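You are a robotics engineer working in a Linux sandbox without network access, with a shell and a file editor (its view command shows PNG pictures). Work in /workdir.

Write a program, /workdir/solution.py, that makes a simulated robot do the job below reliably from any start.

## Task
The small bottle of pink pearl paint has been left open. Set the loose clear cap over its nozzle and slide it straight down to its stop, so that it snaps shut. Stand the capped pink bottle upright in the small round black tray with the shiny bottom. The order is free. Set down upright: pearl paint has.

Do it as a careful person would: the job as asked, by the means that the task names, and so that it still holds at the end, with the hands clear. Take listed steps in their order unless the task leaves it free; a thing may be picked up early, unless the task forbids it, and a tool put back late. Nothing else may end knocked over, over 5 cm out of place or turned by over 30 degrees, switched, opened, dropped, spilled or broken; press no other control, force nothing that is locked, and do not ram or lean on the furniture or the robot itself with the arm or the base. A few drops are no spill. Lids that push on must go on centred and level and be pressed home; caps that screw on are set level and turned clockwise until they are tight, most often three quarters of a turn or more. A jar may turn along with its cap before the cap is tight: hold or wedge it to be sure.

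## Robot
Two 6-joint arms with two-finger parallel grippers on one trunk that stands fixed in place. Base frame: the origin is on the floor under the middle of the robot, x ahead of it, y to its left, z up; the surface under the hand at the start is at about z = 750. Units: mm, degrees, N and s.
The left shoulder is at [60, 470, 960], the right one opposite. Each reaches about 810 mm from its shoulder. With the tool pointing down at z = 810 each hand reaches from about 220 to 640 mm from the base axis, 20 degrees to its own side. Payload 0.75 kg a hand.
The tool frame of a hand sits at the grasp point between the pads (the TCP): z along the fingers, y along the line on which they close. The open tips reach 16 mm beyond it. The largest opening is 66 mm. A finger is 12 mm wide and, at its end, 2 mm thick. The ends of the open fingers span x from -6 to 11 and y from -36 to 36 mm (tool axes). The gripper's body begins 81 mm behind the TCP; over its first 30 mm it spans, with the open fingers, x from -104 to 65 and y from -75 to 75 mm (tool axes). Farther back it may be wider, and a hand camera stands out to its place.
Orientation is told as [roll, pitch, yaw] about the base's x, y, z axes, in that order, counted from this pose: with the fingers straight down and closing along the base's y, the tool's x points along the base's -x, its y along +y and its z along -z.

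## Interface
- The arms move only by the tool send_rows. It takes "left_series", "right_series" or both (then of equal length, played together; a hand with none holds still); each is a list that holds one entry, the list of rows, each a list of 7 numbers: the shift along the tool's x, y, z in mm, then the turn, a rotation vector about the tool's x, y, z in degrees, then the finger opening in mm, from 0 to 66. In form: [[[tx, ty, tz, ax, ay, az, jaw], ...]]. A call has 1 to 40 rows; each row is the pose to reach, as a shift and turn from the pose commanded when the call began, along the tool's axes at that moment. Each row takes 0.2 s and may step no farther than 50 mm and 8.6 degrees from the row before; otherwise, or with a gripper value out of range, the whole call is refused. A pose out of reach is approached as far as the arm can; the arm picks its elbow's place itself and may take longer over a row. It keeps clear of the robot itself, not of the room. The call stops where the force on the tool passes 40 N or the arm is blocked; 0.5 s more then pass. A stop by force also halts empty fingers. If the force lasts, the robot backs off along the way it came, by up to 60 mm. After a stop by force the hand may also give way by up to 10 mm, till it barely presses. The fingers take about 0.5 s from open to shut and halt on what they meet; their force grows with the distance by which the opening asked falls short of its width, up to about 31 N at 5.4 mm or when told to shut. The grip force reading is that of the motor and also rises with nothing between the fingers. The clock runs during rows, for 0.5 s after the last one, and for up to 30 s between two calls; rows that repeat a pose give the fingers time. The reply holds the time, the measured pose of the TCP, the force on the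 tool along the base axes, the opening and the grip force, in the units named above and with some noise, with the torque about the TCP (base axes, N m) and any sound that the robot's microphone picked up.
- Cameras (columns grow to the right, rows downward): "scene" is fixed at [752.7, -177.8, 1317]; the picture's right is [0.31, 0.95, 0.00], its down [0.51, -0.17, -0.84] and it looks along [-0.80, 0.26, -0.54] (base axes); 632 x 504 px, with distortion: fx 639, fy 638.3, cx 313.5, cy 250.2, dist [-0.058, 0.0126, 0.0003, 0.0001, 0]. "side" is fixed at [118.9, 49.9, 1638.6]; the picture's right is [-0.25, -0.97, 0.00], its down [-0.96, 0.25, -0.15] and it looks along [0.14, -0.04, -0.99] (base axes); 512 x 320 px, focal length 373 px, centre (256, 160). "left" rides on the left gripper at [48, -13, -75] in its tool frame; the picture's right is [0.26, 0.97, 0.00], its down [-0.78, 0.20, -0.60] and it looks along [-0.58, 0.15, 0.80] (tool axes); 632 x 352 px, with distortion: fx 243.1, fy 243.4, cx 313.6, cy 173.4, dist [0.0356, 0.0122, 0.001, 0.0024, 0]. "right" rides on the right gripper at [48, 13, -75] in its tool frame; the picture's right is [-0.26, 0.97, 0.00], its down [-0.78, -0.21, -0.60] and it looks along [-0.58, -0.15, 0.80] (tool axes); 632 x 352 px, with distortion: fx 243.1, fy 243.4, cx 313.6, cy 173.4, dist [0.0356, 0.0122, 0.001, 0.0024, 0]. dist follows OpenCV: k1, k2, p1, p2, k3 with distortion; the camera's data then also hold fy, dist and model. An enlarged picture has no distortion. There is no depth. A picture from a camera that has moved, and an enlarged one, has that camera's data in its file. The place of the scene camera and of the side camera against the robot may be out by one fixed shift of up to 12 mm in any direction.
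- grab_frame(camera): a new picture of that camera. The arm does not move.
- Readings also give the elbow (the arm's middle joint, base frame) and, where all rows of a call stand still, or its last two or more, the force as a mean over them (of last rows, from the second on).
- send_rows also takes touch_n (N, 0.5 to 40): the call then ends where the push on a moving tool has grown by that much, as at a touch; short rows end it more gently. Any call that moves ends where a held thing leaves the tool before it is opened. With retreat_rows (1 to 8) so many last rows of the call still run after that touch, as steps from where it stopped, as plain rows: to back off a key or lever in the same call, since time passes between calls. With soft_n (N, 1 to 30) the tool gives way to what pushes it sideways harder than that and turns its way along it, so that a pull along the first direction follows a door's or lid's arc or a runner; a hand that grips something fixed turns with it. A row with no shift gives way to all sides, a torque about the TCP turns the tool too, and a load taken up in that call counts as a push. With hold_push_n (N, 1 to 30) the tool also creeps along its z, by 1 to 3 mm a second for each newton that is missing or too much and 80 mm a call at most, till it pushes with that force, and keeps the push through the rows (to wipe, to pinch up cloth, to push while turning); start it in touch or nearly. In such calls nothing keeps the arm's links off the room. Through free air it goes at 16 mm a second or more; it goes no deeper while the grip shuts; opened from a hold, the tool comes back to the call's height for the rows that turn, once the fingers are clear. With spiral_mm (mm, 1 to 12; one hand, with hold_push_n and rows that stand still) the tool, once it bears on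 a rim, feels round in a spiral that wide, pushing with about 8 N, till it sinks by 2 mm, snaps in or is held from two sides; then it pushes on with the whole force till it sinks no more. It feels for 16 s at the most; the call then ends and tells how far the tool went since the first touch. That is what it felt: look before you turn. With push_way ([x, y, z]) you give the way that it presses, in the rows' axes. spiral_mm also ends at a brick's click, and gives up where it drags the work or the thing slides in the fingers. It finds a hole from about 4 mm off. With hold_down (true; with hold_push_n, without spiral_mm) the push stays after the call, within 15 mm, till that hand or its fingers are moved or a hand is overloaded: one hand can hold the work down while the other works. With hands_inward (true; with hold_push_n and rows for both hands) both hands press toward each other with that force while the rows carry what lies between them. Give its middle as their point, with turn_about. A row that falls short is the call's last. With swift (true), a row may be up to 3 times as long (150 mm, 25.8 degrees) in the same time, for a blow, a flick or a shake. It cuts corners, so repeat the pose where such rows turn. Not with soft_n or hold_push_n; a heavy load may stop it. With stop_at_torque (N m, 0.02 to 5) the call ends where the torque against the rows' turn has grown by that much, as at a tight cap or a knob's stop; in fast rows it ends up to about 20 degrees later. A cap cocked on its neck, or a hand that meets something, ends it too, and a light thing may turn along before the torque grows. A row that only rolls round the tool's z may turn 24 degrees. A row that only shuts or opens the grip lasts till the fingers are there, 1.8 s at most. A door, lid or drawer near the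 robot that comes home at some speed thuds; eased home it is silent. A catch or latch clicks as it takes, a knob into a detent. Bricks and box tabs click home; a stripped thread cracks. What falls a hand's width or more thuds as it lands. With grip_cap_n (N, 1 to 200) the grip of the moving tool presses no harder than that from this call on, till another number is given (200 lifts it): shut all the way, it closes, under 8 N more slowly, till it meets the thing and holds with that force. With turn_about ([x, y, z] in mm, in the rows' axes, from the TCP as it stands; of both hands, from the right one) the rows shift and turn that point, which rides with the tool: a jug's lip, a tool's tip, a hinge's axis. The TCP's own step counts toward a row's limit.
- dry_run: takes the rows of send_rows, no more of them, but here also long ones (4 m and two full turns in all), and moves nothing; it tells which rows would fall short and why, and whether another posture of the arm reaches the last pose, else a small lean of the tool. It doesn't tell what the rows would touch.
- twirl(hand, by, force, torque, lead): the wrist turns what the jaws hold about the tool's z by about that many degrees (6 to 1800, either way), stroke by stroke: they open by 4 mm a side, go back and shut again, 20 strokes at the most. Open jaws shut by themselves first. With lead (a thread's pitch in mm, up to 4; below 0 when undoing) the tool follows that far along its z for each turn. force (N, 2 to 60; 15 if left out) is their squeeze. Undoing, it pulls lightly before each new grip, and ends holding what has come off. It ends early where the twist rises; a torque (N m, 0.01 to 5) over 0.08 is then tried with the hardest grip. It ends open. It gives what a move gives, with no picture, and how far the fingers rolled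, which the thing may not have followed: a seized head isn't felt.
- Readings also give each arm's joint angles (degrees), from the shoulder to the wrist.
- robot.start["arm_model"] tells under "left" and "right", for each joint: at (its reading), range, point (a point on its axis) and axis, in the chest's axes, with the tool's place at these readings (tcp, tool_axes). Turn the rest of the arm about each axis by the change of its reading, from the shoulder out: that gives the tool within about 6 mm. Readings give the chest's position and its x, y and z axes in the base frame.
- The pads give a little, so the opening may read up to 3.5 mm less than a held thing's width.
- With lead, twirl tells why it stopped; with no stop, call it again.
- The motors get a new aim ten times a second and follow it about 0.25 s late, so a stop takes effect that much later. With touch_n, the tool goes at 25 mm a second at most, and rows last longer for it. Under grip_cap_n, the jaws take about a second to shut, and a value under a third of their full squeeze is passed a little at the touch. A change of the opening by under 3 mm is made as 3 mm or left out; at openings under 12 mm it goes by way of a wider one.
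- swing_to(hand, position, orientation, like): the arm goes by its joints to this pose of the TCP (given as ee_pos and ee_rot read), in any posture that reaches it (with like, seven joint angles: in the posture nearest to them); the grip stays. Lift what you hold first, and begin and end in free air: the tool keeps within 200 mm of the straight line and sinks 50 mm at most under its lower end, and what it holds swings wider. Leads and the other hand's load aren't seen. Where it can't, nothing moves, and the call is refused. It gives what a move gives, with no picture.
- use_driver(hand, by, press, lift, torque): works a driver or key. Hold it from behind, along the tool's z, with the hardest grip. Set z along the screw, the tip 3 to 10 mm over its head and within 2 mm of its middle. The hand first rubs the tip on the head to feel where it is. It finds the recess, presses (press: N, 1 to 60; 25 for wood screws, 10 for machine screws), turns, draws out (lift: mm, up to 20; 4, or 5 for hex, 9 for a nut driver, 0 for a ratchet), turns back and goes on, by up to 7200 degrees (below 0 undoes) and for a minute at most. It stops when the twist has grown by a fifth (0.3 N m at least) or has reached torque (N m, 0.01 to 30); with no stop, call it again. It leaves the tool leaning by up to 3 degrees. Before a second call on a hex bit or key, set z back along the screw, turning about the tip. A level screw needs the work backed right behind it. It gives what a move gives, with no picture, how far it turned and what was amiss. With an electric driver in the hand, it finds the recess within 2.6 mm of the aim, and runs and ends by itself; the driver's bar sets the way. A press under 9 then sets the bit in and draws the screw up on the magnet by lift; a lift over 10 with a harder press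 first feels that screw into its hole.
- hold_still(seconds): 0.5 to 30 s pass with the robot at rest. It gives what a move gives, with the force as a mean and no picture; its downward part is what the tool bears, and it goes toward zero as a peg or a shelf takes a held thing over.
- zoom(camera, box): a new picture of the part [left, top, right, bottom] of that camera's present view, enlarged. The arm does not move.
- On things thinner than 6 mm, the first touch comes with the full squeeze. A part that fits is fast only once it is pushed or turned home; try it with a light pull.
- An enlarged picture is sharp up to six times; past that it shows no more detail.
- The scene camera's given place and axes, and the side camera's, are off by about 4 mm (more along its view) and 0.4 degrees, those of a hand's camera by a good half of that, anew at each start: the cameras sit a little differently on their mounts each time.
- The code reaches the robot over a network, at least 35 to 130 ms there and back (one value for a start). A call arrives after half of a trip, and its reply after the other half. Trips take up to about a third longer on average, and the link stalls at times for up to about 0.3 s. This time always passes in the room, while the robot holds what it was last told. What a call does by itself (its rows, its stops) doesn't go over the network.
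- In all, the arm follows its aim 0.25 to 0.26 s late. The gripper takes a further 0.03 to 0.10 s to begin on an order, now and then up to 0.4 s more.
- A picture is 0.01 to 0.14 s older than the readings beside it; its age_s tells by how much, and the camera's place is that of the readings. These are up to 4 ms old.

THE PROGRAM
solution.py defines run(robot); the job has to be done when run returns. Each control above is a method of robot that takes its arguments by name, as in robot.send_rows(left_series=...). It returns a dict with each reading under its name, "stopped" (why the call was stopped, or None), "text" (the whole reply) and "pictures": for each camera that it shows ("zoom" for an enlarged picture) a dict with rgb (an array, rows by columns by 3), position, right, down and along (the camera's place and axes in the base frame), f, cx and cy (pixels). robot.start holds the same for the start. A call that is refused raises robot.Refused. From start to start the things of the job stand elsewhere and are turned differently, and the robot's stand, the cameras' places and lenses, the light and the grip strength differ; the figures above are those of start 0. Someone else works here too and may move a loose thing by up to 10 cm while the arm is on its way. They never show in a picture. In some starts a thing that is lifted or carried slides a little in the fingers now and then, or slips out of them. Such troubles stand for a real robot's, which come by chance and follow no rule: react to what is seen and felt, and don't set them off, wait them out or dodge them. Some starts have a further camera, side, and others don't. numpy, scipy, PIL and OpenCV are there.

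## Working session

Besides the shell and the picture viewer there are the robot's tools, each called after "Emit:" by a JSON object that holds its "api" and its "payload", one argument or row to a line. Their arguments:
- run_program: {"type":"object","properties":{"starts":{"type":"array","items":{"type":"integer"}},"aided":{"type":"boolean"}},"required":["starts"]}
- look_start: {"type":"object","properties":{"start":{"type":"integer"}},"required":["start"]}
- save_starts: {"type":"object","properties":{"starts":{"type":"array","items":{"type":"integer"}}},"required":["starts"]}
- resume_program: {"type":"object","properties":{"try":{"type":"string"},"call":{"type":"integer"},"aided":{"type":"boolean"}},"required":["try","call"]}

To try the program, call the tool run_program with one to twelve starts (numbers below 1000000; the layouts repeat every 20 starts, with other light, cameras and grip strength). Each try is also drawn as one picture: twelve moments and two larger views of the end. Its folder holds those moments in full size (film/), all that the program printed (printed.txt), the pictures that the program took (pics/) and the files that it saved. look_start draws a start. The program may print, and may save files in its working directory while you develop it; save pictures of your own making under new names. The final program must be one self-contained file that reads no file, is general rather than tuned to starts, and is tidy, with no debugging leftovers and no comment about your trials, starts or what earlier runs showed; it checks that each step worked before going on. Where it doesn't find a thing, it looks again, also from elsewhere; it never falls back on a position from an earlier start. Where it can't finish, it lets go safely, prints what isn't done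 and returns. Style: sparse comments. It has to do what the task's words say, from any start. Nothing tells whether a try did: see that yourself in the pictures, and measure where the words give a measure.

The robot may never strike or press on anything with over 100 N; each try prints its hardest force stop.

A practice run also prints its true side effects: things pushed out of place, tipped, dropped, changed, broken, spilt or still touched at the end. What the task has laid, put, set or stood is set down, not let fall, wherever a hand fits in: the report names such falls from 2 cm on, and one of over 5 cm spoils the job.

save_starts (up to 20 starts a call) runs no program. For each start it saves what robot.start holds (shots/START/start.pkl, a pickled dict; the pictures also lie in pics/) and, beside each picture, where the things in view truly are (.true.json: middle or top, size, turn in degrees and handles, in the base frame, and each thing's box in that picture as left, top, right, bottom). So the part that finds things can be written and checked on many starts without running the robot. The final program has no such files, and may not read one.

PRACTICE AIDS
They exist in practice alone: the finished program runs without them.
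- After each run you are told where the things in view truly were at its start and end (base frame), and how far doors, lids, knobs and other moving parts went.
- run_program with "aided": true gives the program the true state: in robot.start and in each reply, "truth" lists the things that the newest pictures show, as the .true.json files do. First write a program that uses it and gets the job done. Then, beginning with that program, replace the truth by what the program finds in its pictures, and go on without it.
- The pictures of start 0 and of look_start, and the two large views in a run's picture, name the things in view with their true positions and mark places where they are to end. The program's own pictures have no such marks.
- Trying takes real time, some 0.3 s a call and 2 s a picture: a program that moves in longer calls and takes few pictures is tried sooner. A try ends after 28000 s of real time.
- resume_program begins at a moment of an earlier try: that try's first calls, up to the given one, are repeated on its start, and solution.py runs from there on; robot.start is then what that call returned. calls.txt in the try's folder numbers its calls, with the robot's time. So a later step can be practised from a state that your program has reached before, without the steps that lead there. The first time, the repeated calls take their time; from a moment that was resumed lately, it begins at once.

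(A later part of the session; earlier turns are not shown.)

Emit:
{"api": "run_program", "payload": {
  "starts": [95,96,97,98,99,100],
  "aided": true
}}

```text
start 95: the program ran to its end; ended at 635 s after 464 calls; force stops 0; side effects: none; picture: runs/024_start95/film.png
truly, at the start (base frame, mm): pearl paint bottle middle [380.0, -35.0, 791.0], turned 88.0 degrees; paint tray top [324.0, 185.0, 752.0], turned -9.0 degrees; pearl paint cap middle [420.0, -70.0, 760.0], turned -90.0 degrees; paint tray middle [324.0, 185.0, 756.0], turned -9.0 degrees; chiffon rosette middle [517.0, -170.0, 755.0]; pearl paint cap middle [460.0, 300.0, 826.0], turned -90.0 degrees; chiffon rosette middle [508.0, -231.0, 755.0]; pearl paint bottle middle [460.0, 300.0, 791.0], turned -90.0 degrees
truly, at the end (base frame, mm): pearl paint bottle middle [363.0, -29.0, 791.0], turned 49.0 degrees; paint tray top [324.0, 185.0, 752.0], turned -9.0 degrees; pearl paint cap middle [460.0, 300.0, 826.0], turned -90.0 degrees; pearl paint bottle middle [460.0, 300.0, 791.0], turned -90.0 degrees; chiffon ribbon middle [512.0, -498.0, 750.0], its own corners [[484.0, -386.0, 750.0], [484.0, -608.0, 751.0], [534.0, -610.0, 750.0], [534.0, -388.0, 750.0]], 100% lying open; chiffon rosette middle [508.0, -231.0, 755.0]; paint tray middle [324.0, 185.0, 756.0], turned -9.0 degrees; chiffon rosette middle [517.0, -170.0, 755.0]; pearl paint cap middle [363.0, -29.0, 826.0], turned 66.0 degrees; paper pad middle [564.0, 346.0, 752.0], turned -109.0 degrees; old card front middle [605.0, -315.0, 750.0], turned -94.0 degrees; crumpled paper scrap middle [569.0, -600.0, 761.0]; punch lever middle [618.0, 525.0, 806.0], turned to -0.0 degrees (shut 0.0, open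 20.0); card kit pack middle [612.0, 371.0, 756.0], turned -109.0 degrees; felt wiper middle [525.0, -670.0, 765.0], turned -80.0 degrees; rubber stamp middle [630.0, -560.0, 763.0], turned -95.0 degrees
truly, parts that move: punch lever turns from 0 (shut) to 20 (open) degrees: -0 at the start, -0 to -0 on the way, -0 at the end; front flap turns from 0 (shut) to 175 (open) degrees: -0 at the start, -0 to -0 on the way, -0 at the end; punch ram slides from 0 (shut) to 16 (open) mm: -0 at the start, -0 to -0 on the way, -0 at the end
HOOK drop_cap
Setback: the cap has slipped out.
Setback: the cap is lost from sight.
Setback: the cap is lost from sight.
Setback: the cap is lost from sight.
Setback: the fingers missed the cap.
Setback: the cap is lost from sight.
HOOK tip_bottle
Setback: the pink bottle has slipped out.
Setback: the pink bottle is lost from sight.
Setback: the pink bottle is lost from sight.
Not done: the pink bottle is not standing in the tray.

start 96: the program ran to its end; ended at 447 s after 319 calls; force stops 0; side effects: none; picture: runs/024_start96/film.png
truly, at the start (base frame, mm): pearl paint bottle middle [327.0, -37.0, 791.0], turned -130.0 degrees; paint tray top [443.0, 97.0, 752.0], turned -137.0 degrees; pearl paint cap middle [420.0, -120.0, 760.0], turned -90.0 degrees; chiffon rosette middle [516.0, -220.0, 755.0]; chiffon rosette middle [508.0, -281.0, 755.0]; paint tray middle [443.0, 97.0, 756.0], turned -137.0 degrees; pearl paint bottle middle [460.0, 250.0, 791.0], turned -90.0 degrees; old card front middle [605.0, -365.0, 750.0], turned -94.0 degrees; sealed kraft envelope middle [659.0, -61.0, 750.0], turned -92.0 degrees; sunflower card middle [658.0, -49.0, 751.0], turned -92.0 degrees; glitter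 glue cap middle [725.0, -255.0, 826.0], turned -102.0 degrees; coloured pencil middle [678.0, -271.0, 753.0], turned -168.0 degrees; paper pad middle [564.0, 296.0, 752.0], turned -110.0 degrees; glitter glue bottle middle [725.0, -255.0, 791.0], turned -102.0 degrees; left trim rosette middle [661.0, 99.0, 760.0]; middle trim rosette middle [671.0, 63.0, 761.0]
truly, at the end (base frame, mm): pearl paint bottle middle [444.0, 96.0, 793.0], turned -109.0 degrees; paint tray top [443.0, 97.0, 752.0], turned -137.0 degrees; pearl paint cap middle [460.0, 250.0, 826.0], turned -90.0 degrees; pearl paint bottle middle [460.0, 250.0, 791.0], turned -90.0 degrees; chiffon rosette middle [508.0, -281.0, 755.0]; pearl paint cap middle [444.0, 96.0, 827.0], turned -162.0 degrees; chiffon rosette middle [516.0, -220.0, 755.0]; paper pad middle [564.0, 296.0, 752.0], turned -110.0 degrees; chiffon ribbon middle [512.0, -548.0, 750.0], its own corners [[484.0, -436.0, 750.0], [484.0, -658.0, 751.0], [534.0, -661.0, 750.0], [534.0, -438.0, 750.0]], 100% lying open; punch lever middle [618.0, 475.0, 806.0], turned to -0.0 degrees (shut 0.0, open 20.0); punch ram middle [615.0, 475.0, 786.0], slid to -0.0 (shut 0.0, open 16.0); old card front middle [605.0, -365.0, 750.0], turned -94.0 degrees; card kit pack middle [612.0, 321.0, 756.0], turned -110.0 degrees; circle punch middle [585.0, 455.0, 775.0], turned -90.0 degrees; paint tray middle [443.0, 97.0, 756.0], turned -137.0 degrees; card strip middle [555.0, 565.0, 750.0], turned -86.0 degrees
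truly, parts that move: punch lever turns from 0 (shut) to 20 (open) degrees: -0 at the start, -0 to -0 on the way, -0 at the end; punch ram slides from 0 (shut) to 16 (open) mm: -0 at the start, -0 to -0 on the way, -0 at the end; front flap turns from 0 (shut) to 175 (open) degrees: -0 at the start, -0 to -0 on the way, -0 at the end
HOOK drop_cap
Setback: the cap has slipped out.
HOOK tip_bottle
Setback: the pink bottle has slipped out.
The pink bottle stands capped in the tray.

start 97: the program ran to its end; ended at 996 s after 699 calls; force stops 0; side effects: none; picture: runs/024_start97/film.png
truly, at the start (base frame, mm): pearl paint bottle middle [341.0, -43.0, 791.0], turned -167.0 degrees; paint tray top [314.0, 105.0, 752.0], turned 125.0 degrees; pearl paint cap middle [410.0, 250.0, 826.0], turned -90.0 degrees; paint tray middle [314.0, 105.0, 756.0], turned 125.0 degrees; pearl paint bottle middle [410.0, 250.0, 791.0], turned -90.0 degrees; pearl paint cap middle [370.0, -120.0, 760.0], turned -90.0 degrees; chiffon rosette middle [466.0, -220.0, 755.0]; chiffon rosette middle [458.0, -281.0, 755.0]; paper pad middle [514.0, 296.0, 752.0], turned -110.0 degrees; old card front middle [555.0, -365.0, 750.0], turned -94.0 degrees; glitter glue cap middle [675.0, -255.0, 826.0], turned -102.0 degrees; left trim rosette middle [611.0, 99.0, 760.0]; middle trim rosette middle [621.0, 63.0, 761.0]; card kit pack middle [562.0, 321.0, 756.0], turned -110.0 degrees; coloured pencil middle [628.0, -271.0, 753.0], turned -168.0 degrees; glitter glue bottle middle [675.0, -255.0, 791.0], turned -102.0 degrees
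truly, at the end (base frame, mm): pearl paint bottle middle [341.0, -43.0, 791.0], turned -167.0 degrees; paint tray top [314.0, 105.0, 752.0], turned 125.0 degrees; pearl paint cap middle [410.0, 250.0, 826.0], turned -90.0 degrees; pearl paint bottle middle [410.0, 250.0, 791.0], turned -90.0 degrees; chiffon rosette middle [458.0, -281.0, 755.0]; chiffon rosette middle [466.0, -220.0, 755.0]; pearl paint cap middle [321.0, -147.0, 755.0], turned 137.0 degrees; paper pad middle [514.0, 296.0, 752.0], turned -110.0 degrees; chiffon ribbon middle [462.0, -548.0, 750.0], its own corners [[434.0, -436.0, 750.0], [434.0, -658.0, 751.0], [484.0, -661.0, 750.0], [484.0, -438.0, 750.0]], 100% lying open; punch lever middle [568.0, 475.0, 806.0], turned to -0.0 degrees (shut 0.0, open 20.0); old card front middle [555.0, -365.0, 750.0], turned -94.0 degrees; circle punch middle [535.0, 455.0, 775.0], turned -90.0 degrees; card kit pack middle [562.0, 321.0, 756.0], turned -110.0 degrees; card strip middle [505.0, 565.0, 750.0], turned -86.0 degrees; paint tray middle [314.0, 105.0, 756.0], turned 125.0 degrees; cream rosette middle [636.0, 323.0, 767.0]
truly, parts that move: punch lever turns from 0 (shut) to 20 (open) degrees: -0 at the start, -0 to -0 on the way, -0 at the end; punch ram slides from 0 (shut) to 16 (open) mm: -0 at the start, -0 to -0 on the way, -0 at the end; front flap turns from 0 (shut) to 175 (open) degrees: -0 at the start, -0 to -0 on the way, -0 at the end
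HOOK drop_cap
Setback: the cap has slipped out.
Setback: the right arm was stopped: stopped in row 3 (right hand): the held thing left the tool; the commanded pose is now the measured one.
Setback: the fingers missed the cap.
Setback: the right arm was stopped: stopped in row 3 (right hand): the held thing left the tool; the commanded pose is now the measured one.
Setback: the cap is lost from sight.
Setback: a place is beyond the reach of the right arm.
Setback: the fingers missed the cap.
Setback: the fingers missed the cap.
Setback: the fingers missed the cap.
Not done: the cap is not snapped onto the pink bottle; the pink bottle is not standing in the tray.

start 98: the program ran to its end; ended at 675 s after 455 calls; force stops 0; side effects: paint pink tipped; picture: runs/024_start98/film.png
truly, at the start (base frame, mm): pearl paint bottle middle [375.0, -101.0, 791.0], turned 126.0 degrees; paint tray top [353.0, 93.0, 752.0], turned 69.0 degrees; pearl paint cap middle [410.0, 200.0, 826.0], turned -90.0 degrees; pearl paint cap middle [370.0, -170.0, 760.0], turned -90.0 degrees; paint tray middle [353.0, 93.0, 756.0], turned 69.0 degrees; chiffon rosette middle [466.0, -270.0, 755.0]; chiffon rosette middle [458.0, -331.0, 755.0]; pearl paint bottle middle [410.0, 200.0, 791.0], turned -90.0 degrees; glitter glue cap middle [675.0, -305.0, 826.0], turned -102.0 degrees; sealed kraft envelope middle [609.0, -111.0, 750.0], turned -92.0 degrees; sunflower card middle [608.0, -99.0, 751.0], turned -92.0 degrees; old card front middle [555.0, -415.0, 750.0], turned -94.0 degrees; coloured pencil middle [628.0, -321.0, 753.0], turned -168.0 degrees; paper pad middle [514.0, 246.0, 752.0], turned -110.0 degrees; glitter glue bottle middle [675.0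, -305.0, 791.0], turned -102.0 degrees; right trim rosette middle [633.0, -25.0, 762.0]
truly, at the end (base frame, mm): pearl paint bottle middle [400.0, -60.0, 763.0], turned 124.0 degrees; paint tray top [353.0, 93.0, 752.0], turned 69.0 degrees; pearl paint cap middle [410.0, 200.0, 826.0], turned -90.0 degrees; chiffon rosette middle [458.0, -331.0, 755.0]; pearl paint bottle middle [410.0, 200.0, 791.0], turned -90.0 degrees; chiffon rosette middle [466.0, -270.0, 755.0]; punch lever middle [568.0, 425.0, 806.0], turned to -0.0 degrees (shut 0.0, open 20.0); punch ram middle [565.0, 425.0, 786.0], slid to -0.0 (shut 0.0, open 16.0); card strip middle [505.0, 515.0, 750.0], turned -86.0 degrees; paper pad middle [514.0, 245.0, 752.0], turned -109.0 degrees; circle punch middle [535.0, 405.0, 775.0], turned -90.0 degrees; old card front middle [555.0, -415.0, 750.0], turned -94.0 degrees; card kit pack middle [559.0, 277.0, 756.0], turned -110.0 degrees; chiffon ribbon middle [462.0, -598.0, 750.0], its own corners [[434.0, -486.0, 750.0], [434.0, -708.0, 751.0], [484.0, -711.0, 750.0], [484.0, -488.0, 750.0]], 100% lying open; paint tray middle [353.0, 93.0, 756.0], turned 69.0 degrees; cream rosette middle [624.0, 287.0, 767.0]
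truly, parts that move: punch lever turns from 0 (shut) to 20 (open) degrees: -0 at the start, -0 to -0 on the way, -0 at the end; punch ram slides from 0 (shut) to 16 (open) mm: -0 at the start, -0 to -0 on the way, -0 at the end; front flap turns from 0 (shut) to 175 (open) degrees: -0 at the start, -0 to -0 on the way, -0 at the end
HOOK drop_cap
Setback: the cap has slipped out.
Setback: the cap is lost from sight.
Setback: the cap is lost from sight.
Setback: the fingers missed the cap.
Setback: the cap is no longer where it was.
HOOK tip_bottle
Setback: the pink bottle has slipped out.
Not done: the pink bottle is not standing in the tray.

start 99: the program ran to its end; ended at 538 s after 360 calls; force stops 1, the hardest at 40 N; side effects: none; picture: runs/024_start99/film.png
truly, at the start (base frame, mm): pearl paint bottle middle [374.0, -112.0, 791.0], turned 122.0 degrees; paint tray top [336.0, 69.0, 752.0], turned 15.0 degrees; pearl paint cap middle [410.0, 200.0, 826.0], turned -90.0 degrees; paint tray middle [336.0, 69.0, 756.0], turned 15.0 degrees; chiffon rosette middle [466.0, -270.0, 755.0]; chiffon rosette middle [458.0, -331.0, 755.0]; pearl paint bottle middle [410.0, 200.0, 791.0], turned -90.0 degrees; pearl paint cap middle [370.0, -170.0, 760.0], turned -90.0 degrees; glitter glue cap middle [675.0, -305.0, 826.0], turned -102.0 degrees; old card front middle [555.0, -415.0, 750.0], turned -94.0 degrees; coloured pencil middle [628.0, -321.0, 753.0], turned -168.0 degrees; glitter glue bottle middle [675.0, -305.0, 791.0], turned -102.0 degrees; glitter glue cap middle [738.0, -325.0, 826.0], turned -102.0 degrees; left trim rosette middle [611.0, 49.0, 760.0]; sealed kraft envelope middle [609.0, -111.0, 750.0],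 turned -92.0 degrees; sunflower card middle [608.0, -99.0, 751.0], turned -92.0 degrees
truly, at the end (base frame, mm): pearl paint bottle middle [337.0, 71.0, 793.0], turned 52.0 degrees; paint tray top [336.0, 69.0, 752.0], turned 15.0 degrees; pearl paint cap middle [410.0, 200.0, 826.0], turned -90.0 degrees; pearl paint bottle middle [410.0, 200.0, 791.0], turned -90.0 degrees; chiffon rosette middle [458.0, -331.0, 755.0]; chiffon rosette middle [466.0, -270.0, 755.0]; punch lever middle [568.0, 425.0, 806.0], turned to -0.0 degrees (shut 0.0, open 20.0); punch ram middle [565.0, 425.0, 786.0], slid to -0.0 (shut 0.0, open 16.0); card strip middle [505.0, 515.0, 750.0], turned -86.0 degrees; paper pad middle [514.0, 246.0, 752.0], turned -110.0 degrees; circle punch middle [535.0, 405.0, 775.0], turned -90.0 degrees; pearl paint cap middle [337.0, 71.0, 827.0], turned -65.0 degrees; card kit pack middle [562.0, 271.0, 756.0], turned -110.0 degrees; old card front middle [555.0, -415.0, 750.0], turned -94.0 degrees; chiffon ribbon middle [462.0, -598.0, 750.0], its own corners [[434.0, -486.0, 750.0], [434.0, -708.0, 751.0], [484.0, -711.0, 750.0], [484.0, -488.0, 750.0]], 100% lying open; paint tray middle [336.0, 69.0, 756.0], turned 15.0 degrees
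truly, parts that move: punch lever turns from 0 (shut) to 20 (open) degrees: -0 at the start, -0 to -0 on the way, -0 at the end; punch ram slides from 0 (shut) to 16 (open) mm: -0 at the start, -0 to -0 on the way, -0 at the end
HOOK drop_cap
Setback: the cap has slipped out.
Setback: the fingers missed the cap.
Setback: the right arm was stopped: stopped in row 1 (right hand): the force on the tool passed its limit at 40 N (the readings are from after the stop); the commanded pose is now the measured one.
Setback: a place is beyond the reach of the right arm.
HOOK tip_bottle
Setback: the pink bottle has slipped out.
The pink bottle stands capped in the tray.

start 100: the program ran to its end; ended at 425 s after 297 calls; force stops 0; side effects: none; picture: runs/024_start100/film.png
truly, at the start (base frame, mm): pearl paint bottle middle [239.0, -11.0, 791.0], turned -10.0 degrees; paint tray top [258.0, 97.0, 752.0], turned -97.0 degrees; pearl paint cap middle [320.0, -70.0, 760.0], turned -90.0 degrees; chiffon rosette middle [416.0, -170.0, 755.0]; chiffon rosette middle [408.0, -231.0, 755.0]; pearl paint cap middle [360.0, 300.0, 826.0], turned -90.0 degrees; paint tray middle [258.0, 97.0, 756.0], turned -97.0 degrees; pearl paint bottle middle [360.0, 300.0, 791.0], turned -90.0 degrees; sealed kraft envelope middle [559.0, -11.0, 750.0], turned -92.0 degrees; sunflower card middle [558.0, 1.0, 751.0], turned -92.0 degrees; glitter glue cap middle [625.0, -205.0, 826.0], turned -102.0 degrees; old card front middle [505.0, -315.0, 750.0], turned -94.0 degrees; coloured pencil middle [578.0, -221.0, 753.0], turned -168.0 degrees; left trim rosette middle [561.0, 149.0, 760.0]; middle trim rosette middle [571.0, 113.0, 761.0]; glitter glue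 bottle middle [625.0, -205.0, 791.0], turned -102.0 degrees
truly, at the end (base frame, mm): pearl paint bottle middle [239.0, -11.0, 791.0], turned -10.0 degrees; paint tray top [258.0, 97.0, 752.0], turned -97.0 degrees; pearl paint cap middle [360.0, 300.0, 826.0], turned -90.0 degrees; pearl paint bottle middle [360.0, 300.0, 791.0], turned -90.0 degrees; chiffon ribbon middle [412.0, -498.0, 750.0], its own corners [[384.0, -386.0, 750.0], [384.0, -608.0, 751.0], [434.0, -611.0, 750.0], [434.0, -388.0, 750.0]], 100% lying open; chiffon rosette middle [408.0, -231.0, 755.0]; old card front middle [505.0, -315.0, 750.0], turned -94.0 degrees; paper pad middle [464.0, 346.0, 752.0], turned -110.0 degrees; chiffon rosette middle [416.0, -170.0, 755.0]; punch lever middle [518.0, 525.0, 806.0], turned to -0.0 degrees (shut 0.0, open 20.0); card kit pack middle [512.0, 371.0, 756.0], turned -110.0 degrees; crumpled paper scrap middle [469.0, -600.0, 761.0]; card blank middle [570.0, -435.0, 750.0], turned -87.0 degrees; circle punch middle [485.0, 505.0, 775.0], turned -90.0 degrees; rubber stamp middle [530.0, -560.0, 763.0], turned -95.0 degrees; felt wiper middle [425.0, -670.0, 765.0], turned -80.0 degrees
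truly, parts that move: punch lever turns from 0 (shut) to 20 (open) degrees: -0 at the start, -0 to -0 on the way, -0 at the end; front flap turns from 0 (shut) to 175 (open) degrees: -0 at the start, -0 to -0 on the way, -0 at the end; punch ram slides from 0 (shut) to 16 (open) mm: -0 at the start, -0 to -0 on the way, -0 at the end; grey stamp case lid turns from 0 (shut) to 170 (open) degrees: -0 at the start, -0 to -0 on the way, -0 at the end; black stamp case lid turns from 0 (shut) to 170 (open) degrees: -0 at the start, -0 to -0 on the way, -0 at the end; scale tare key slides from 0 (shut) to 1 (open) mm: -0 at the start, -0 to -0 on the way, -0 at the end; scale on key slides from 0 (shut) to 1 (open) mm: -0 at the start, -0 to -0 on the way, -0 at the end; alt key slides from 0 (shut) to 3 (open) mm: -0 at the start, -0 to -0 on the way, -0 at the end
HOOK drop_cap
Setback: the cap has slipped out.
Setback: a place is beyond the reach of the right arm.
Setback: the left arm was stopped: stopped in row 16 (left hand): the held thing left the tool; the commanded pose is now the measured one.
Setback: the cap is no longer where it was.
Setback: the cap is no longer where it was.
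Setback: no hand can get at the pink bottle.
Setback: the cap is no longer where it was.
Setback: no hand can get at the pink bottle.
Setback: the cap is no longer where it was.
Not done: the cap is not snapped onto the pink bottle; the pink bottle is not standing in the tray.
```

```bash
cd /workdir && grep -vE "weigh_up|load [0-9]|>> (rearr|cap_b|free_h|let_go|carry)|pinkness" runs/024_start95/log.txt | sed -n '/HOOK/,$p' | sed -E 's/ F \[[^]]*\]//; s/tray \[[^]]*\]//; s/ +/ /g' | cut -c1-130 | head -150
```

```text
 47.5 39 ## HOOK drop_cap
 48.8 40 go r [421.9 -68.3 811. ] err [1.7 1.4 0.2] jaw 11.6 
 51.4 41 go r [419.3 -69.9 810.2] err [-0.9 -0.2 -0.6] jaw 11.6 
 55.7 44 go r [418.8 -69.4 835.7] err [-0.6 0.3 -0.8] jaw 27.6 
 57.2 45 !! cap_bottle Setback the cap has slipped out
 57.2 45 >> recover cap [ 428. -100. 755.] bottle [380. -35. 791.] 
 62.5 49 >> look_at cap [ 428. -100. 755.] bottle [380. -35. 791.] 
 70.4 50 go r [377.9 -36.8 885.9] err [-1.5 -0.3 -2.1] jaw 30.0 
 70.4 52 fit 16 pink bottle identify 0.75 1.00 foot [381.3 -35.6 751.3] axis [-0.1 0.5 57.3]
 70.4 52 fit 17 pink bottle identify 0.19 1.00 foot [362.2 -80.3 759.3] axis [29.3 49.1 -2.9]
 70.4 53 >> survey cap [ 428. -100. 755.] bottle [380. -35. 791.] 
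 74.6 54 go r [ 254.5 -140.8 1005.2] err [-0.5 -0.8 5.2] jaw 30.0 
 76.2 57 fit 18 cap identify 0.42 1.00 foot [442.8 -79.8 731.9] axis [-8. -1.7 56.7]
 76.2 57 fit 19 cap identify 0.86 1.00 foot [432.4 -77. 750.5] axis [ -7.9 -56.7 -2.5]
 76.2 57 >> restand cap [ 428. -100. 755.] bottle [380. -35. 791.] 
 76.2 57 >> pick cap [ 428. -100. 755.] bottle [380. -35. 791.] 
 83.3 58 go r [ 426. -115.9 888.8] err [-1. 0.3 0.8] jaw 66.0 
 83.3 60 fit 20 pink bottle identify 0.76 1.00 foot [375.2 -38.8 747.2] axis [-1. 0.5 57.3]
 83.3 60 fit 21 pink bottle identify 0.17 1.00 foot [417.3 -52.6 757. ] axis [-53.4 19.2 8.1]
 83.3 62 fit 22 cap identify 0.48 1.00 foot [424.3 -95.5 747.4] axis [ 0.9 5.2 57.1]
 83.3 62 fit 23 cap identify 0.87 1.00 foot [425.4 -88.5 753.6] axis [ -6.2 -56.9 -3. ]
 87.0 64 go r [ 420.7 -127.2 890.1] err [-0.4 0.6 2.1] jaw 32.0 
 89.8 65 go r [ 421. -129.1 799.7] err [-0.1 -1.3 1.5] jaw 32.0 
 89.8 66 fit 24 cap track 0.89 1.00 foot [423.7 -88.1 755.3] axis [ -6. -56.8 -4.2]
 91.7 67 go r [ 422.9 -106. 765. ] err [ 1. -1. 0.6] jaw 32.0 
 93.0 68 go r [ 423.4 -105. 764.8] err [1.5 0. 0.4] jaw 32.0 
 94.4 69 go r [ 423.1 -104.7 764.9] err [1.2 0.3 0.5] jaw 32.0 
 95.8 70 go r [ 422.5 -104.7 764.9] err [0.6 0.3 0.5] jaw 31.8 
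 95.8 71 fit 25 cap track 0.77 1.00 foot [425.1 -88.7 755.8] axis [ -5.9 -56.8 -4.2]
 101.0 73 go r [ 421.5 -104.7 872. ] err [-0.6 0. 0.9] jaw 13.0 
 101.0 74 fit 26 cap kept 0.58 0.94 foot [422.5 -89.4 863.7] axis [ -1.7 -57. -5.6]
 111.5 76 go r [ 390.1 -120.9 878.8] err [-0.2 0.7 -0.9] jaw 13.0 
 111.5 77 fit 31 cap kept 0.56 0.93 foot [ 390.1 -120.8 859.2] axis [-28.4 24.5 43.3]
 111.5 77 >> set_down cap [ 387. -118. 868.] bottle [380. -35. 791.] 
 115.0 78 go r [ 395.2 -124.7 783.8] err [ 0.7 -0.4 -1.2] jaw 13.0 
 116.4 79 go r [ 394.3 -124.3 775.1] err [-0.2 0. -0.9] jaw 13.0 
 128.2 87 go r [ 414.2 -140.5 802.6] err [-0.1 -0.6 -1.9] jaw 33.0 
 130.3 88 go r [ 413.1 -141.1 886. ] err [-1.1 -0.6 -2. ] jaw 33.0 
 130.3 89 fit 36 cap identify 0.17 1.00 foot [ 391.4 -105.7 768.4] axis [ 2.2 -0.3 57.3]
 130.3 89 fit 37 cap identify 0.22 0.96 foot [ 396.4 -108.8 763.4] axis [ 4.6 57.1 2.5]
 130.3 91 fit 38 cap identify 0.30 1.00 foot [190.8 195.2 735.5] axis [-2.8 -2.1 57.2]
 130.3 91 fit 39 cap identify 0.25 1.00 foot [185.4 193.9 760.9] axis [-41.8 -38.7 -6.2]
 130.3 92 fit 40 cap identify 0.34 1.00 foot [330.5 22.6 747.1] axis [ 1.3 -4.8 57.1]
 130.3 92 fit 41 cap identify 0.42 1.00 foot [323.4 41. 750.1] axis [ 5.9 -56.9 -2.5]
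 130.3 93 fit 42 cap identify 0.27 1.00 foot [633.9 441.3 751.8] axis [-2.3 3.3 57.2]
 130.3 93 fit 43 cap identify 0.34 1.00 foot [641.1 429.6 754.6] axis [-56.8 -7.2 0.5]
 130.3 95 fit 44 cap identify 0.69 1.00 foot [368.6 372.1 701.8] axis [-3.7 1.8 57.1]
 130.3 95 fit 45 cap identify 0.65 1.00 foot [407.3 344. 752.3] axis [-48.7 28.8 9.1]
 130.3 95 >> pick cap [ 398. -125. 760.] bottle [380. -35. 791.] 
 143.0 98 go l [387.2 350. 888.5] err [-0.6 -0.7 0.5] jaw 66.0 
 143.0 100 fit 46 cap identify 0.22 1.00 foot [374.6 357.2 751.8] axis [-4.7 -3. 57. ]
 143.0 100 fit 47 cap identify 0.27 1.00 foot [387.6 393.2 762.4] axis [ -8.2 -56.7 1.6]
 143.0 102 fit 48 cap identify 0.22 1.00 foot [237.2 424.3 751. ] axis [ 6.1 -0.8 57. ]
 143.0 102 fit 49 cap identify 0.23 1.00 foot [242. 422.8 761. ] axis [-45.5 -34.5 -4.4]
 143.0 104 fit 50 cap identify 0.68 1.00 foot [370.4 370.8 704.2] axis [-3.1 1.7 57.2]
 143.0 104 fit 51 cap identify 0.64 1.00 foot [411.9 340.5 758.6] axis [-48.3 29.9 7.3]
 147.2 106 go l [388.9 350. 888.1] err [-0.5 0.3 0.1] jaw 32.0 
 150.6 107 go l [375.5 364.9 768.8] err [ 0.6 -0.7 2.6] jaw 32.0 
 151.9 108 go l [375.7 364.9 768.7] err [ 0.8 -0.7 2.5] jaw 32.2 
 153.3 109 go l [375.7 364.9 768.7] err [ 0.8 -0.7 2.5] jaw 32.2 
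 154.7 110 go l [375.8 364.9 768.7] err [ 0.9 -0.7 2.5] jaw 32.4 
 156.0 111 go l [375.7 364.9 768.7] err [ 0.8 -0.7 2.5] jaw 32.0 
 156.0 112 fit 52 cap track 0.33 1.00 foot [372.7 367.9 697.9] axis [-6.9 -0.3 56.9]
 156.0 112 !! pick Setback the cap is lost from sight
 156.0 112 !! cap_bottle Setback the cap is lost from sight
 156.0 112 >> recover cap [460. 300. 826.] bottle [380. -35. 791.] 
 163.7 116 >> pick cap [ 398. -125. 760.] bottle [380. -35. 791.] 
 171.4 117 go l [389.7 349.3 887.6] err [ 0.3 -0.4 -0.4] jaw 52.0 
 171.4 119 fit 53 cap identify 0.22 1.00 foot [385.7 375.5 753.8] axis [-3. 3.1 57.1]
 171.4 119 fit 54 cap identify 0.25 1.00 foot [379.1 364.8 759. ] axis [ 29.7 -48.9 -2. ]
 171.4 122 fit 55 cap identify 0.67 1.00 foot [368.2 372.4 701.6] axis [ 4.2 0.2 57.1]
 171.4 122 fit 56 cap identify 0.63 1.00 foot [413. 339.4 760.4] axis [-48.2 30.3 6.5]
 175.3 124 go l [388.3 350.4 891.5] err [-0.3 -0.3 3.5] jaw 32.0 
 178.6 125 go l [374.9 366.2 768.6] err [ 1.1 -0.7 5. ] jaw 32.4 
 180.0 126 go l [375.2 366.2 768.5] err [ 1.4 -0.7 4.9] jaw 32.8 
 181.4 127 go l [375.2 366.2 768.4] err [ 1.4 -0.7 4.8] jaw 32.6 
 182.7 128 go l [375.3 366.2 768.5] err [ 1.5 -0.7 4.9] jaw 32.8 
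 184.1 129 go l [375.2 366.2 768.5] err [ 1.4 -0.7 4.9] jaw 32.6 
 184.1 130 fit 57 cap track 0.28 1.00 foot [375.4 368.4 699.5] axis [ 5.5 -0. 57. ]
 184.1 130 !! pick Setback the cap is lost from sight
 184.1 130 !! cap_bottle Setback the cap is lost from sight
 184.1 130 >> recover cap [460. 300. 826.] bottle [380. -35. 791.] 
 191.7 134 >> pick cap [ 398. -125. 760.] bottle [380. -35. 791.] 
 199.1 135 go l [390.1 350.6 887.9] err [ 1.5 -0.1 -0.1] jaw 52.4 
 199.1 137 fit 58 cap identify 0.26 1.00 foot [384.2 376. 747.2] axis [-0.9 -3.7 57.2]
 199.1 137 fit 59 cap identify 0.28 1.00 foot [388. 371.3 752.2] axis [ 18.8 -54.1 0.9]
 199.1 140 fit 60 cap identify 0.68 1.00 foot [372.2 369.6 706.4] axis [-3.9 1.5 57.1]
 199.1 140 fit 61 cap identify 0.64 1.00 foot [414.7 338.4 762.6] axis [-48.6 29.8 5.5]
 202.9 142 go l [390.6 347.6 887.5] err [-0.2 -1.2 -0.5] jaw 32.4 
 206.3 143 go l [377.4 364.9 768.4] err [ 0.8 0.6 -0. ] jaw 32.4 
 206.3 144 fit 62 cap track 0.37 1.00 foot [377.7 365.6 699.6] axis [-3.4 -0.3 57.2]
 206.3 144 !! pick Setback the cap is lost from sight
 206.3 144 !! cap_bottle Setback the cap is lost from sight
 206.3 144 >> recover cap [460. 300. 826.] bottle [380. -35. 791.] 
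 214.0 148 >> pick cap [ 398. -125. 760.] bottle [380. -35. 791.] 
 221.1 149 go l [392.1 389.1 886.9] err [-0.6 0.2 -1.1] jaw 52.4 
 221.1 151 fit 63 pink bottle identify 0.69 1.00 foot [457.8 296.4 753.1] axis [ 0.9 1.4 57.3]
 221.1 151 fit 64 pink bottle identify 0.26 1.00 foot [452.6 308.2 765.2] axis [ 23.1 -52.2 -4.5]
 221.1 153 fit 65 cap identify 0.24 1.00 foot [400.1 380.3 743.6] axis [ 3.4 -3.7 57.1]
 221.1 153 fit 66 cap identify 0.25 1.00 foot [390.5 370.5 752.9] axis [55.3 15. 0.1]
 221.1 155 fit 67 cap identify 0.58 1.00 foot [472.1 237.7 760.3] axis [ 0.2 -2.2 57.3]
 221.1 155 fit 68 cap identify 0.59 1.00 foot [471.1 242.7 766.2] axis [ 10.8 -56.2 1.9]
 221.1 155 !! pick Replan 
 221.1 155 !! cap_bottle Replan 
 221.1 155 >> restand cap [ 398. -125. 760.] bottle [380. -35. 791.] 
 221.1 155 >> pick cap [ 398. -125. 760.] bottle [380. -35. 791.] 
 228.8 156 go l [477.1 207.9 884.8] err [-0.8 0.6 -3.2] jaw 52.4 
 228.8 158 fit 69 blue bottle identify 0.61 0.40 foot [458.2 305.2 749.3] axis [ 1.4 -0.3 57.3]
 228.8 158 fit 70 blue bottle identify 0.39 0.88 foot [446.3 347.2 785.7] axis [ 17.2 -54.4 -5. ]
 228.8 159 fit 71 cap identify 0.26 1.00 foot [455. 232.3 749.4] axis [ 3.8 1.3 57.2]
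 228.8 159 fit 72 cap identify 0.27 1.00 foot [456.8 238.6 755.7] axis [-16.2 -55. -1.3]
 228.8 161 fit 73 cap identify 0.47 1.00 foot [548.8 313.9 748.5] axis [ 2.8 -4.8 57. ]
 228.8 161 fit 74 cap identify 0.66 1.00 foot [542.6 314.3 752.7] axis [ 54.7 -17.1 1.5]
 228.8 161 !! pick Replan 
 228.8 161 !! restand Replan 
 228.8 161 !! rearrange Replan 
 228.8 161 !! cap_bottle Replan 
 228.8 161 >> restand cap [460. 300. 826.] bottle [380. -35. 791.] 
 228.8 161 >> pick cap [460. 300. 826.] bottle [380. -35. 791.] 
 236.1 162 go l [559.5 320.7 886.5] err [-0.3 1.6 -1.5] jaw 52.4 
 236.1 164 fit 75 cap identify 0.64 1.00 foot [549.2 307.9 755.5] axis [-4.6 -5.8 56.8]
 236.1 164 fit 76 cap identify 0.69 1.00 foot [552.6 314.1 753.2] axis [-22.4 -52.7 1.4]
 236.1 164 !! pick Replan 
 236.1 164 !! restand Replan 
 236.1 164 !! rearrange Replan 
 236.1 164 !! cap_bottle Replan 
 236.1 164 >> restand cap [460. 300. 826.] bottle [380. -35. 791.]
 236.1 164 >> pick cap [460. 300. 826.] bottle [380. -35. 791.]
 243.3 165 go l [545.5 276.3 885.3] err [-0.1 0.6 -2.7] jaw 52.4 
 243.3 167 fit 77 cap identify 0.54 1.00 foot [545.5 312.9 742.3] axis [ 5.9 10.5 56. ]
 243.3 167 fit 78 cap identify 0.69 1.00 foot [546.3 311. 765.9] axis [ 52.8 -21.7 4.7]
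 243.3 167 !! pick Replan 
 243.3 167 !! restand Replan 
 243.3 167 !! rearrange Replan 
 243.3 167 !! cap_bottle Replan 
 243.3 167 >> restand cap [460. 300. 826.] bottle [380. -35. 791.]
 243.3 167 >> pick cap [460. 300. 826.] bottle [380. -35. 791.]
 251.6 168 go l [561.5 304.8 885.3] err [-0.8 0.4 -2.7] jaw 52.4 
 251.6 170 fit 79 cap identify 0.65 1.00 foot [550.9 307.3 757.8] axis [-5.2 5.6 56.8]
 251.6 170 fit 80 cap identify 0.68 1.00 foot [546.2 301.2 753.9] axis [17.6 54.5 0.3]
 251.6 170 !! pick Replan 
 251.6 170 !! restand Replan 
 251.6 170 !! rearrange Replan 
 251.6 170 !! cap_bottle Replan 
 251.6 170 >> restand cap [460. 300. 826.] bottle [380. -35. 791.]
 251.6 170 >> pick cap [460. 300. 826.] bottle [380. -35. 791.]
 258.1 171 go l [556.9 338. 886.8] err [-0.8 1.3 -1.2] jaw 52.4 
 258.1 173 fit 81 cap identify 0.56 1.00 foot [551. 305.5 745.1] axis [ 0.2 -13. 55.8]
 258.1 173 fit 82 cap identify 0.73 1.00 foot [551.9 306.7 768.2] axis [ 53.5 -20.5 2.3]
 258.1 173 !! pick Replan 
```

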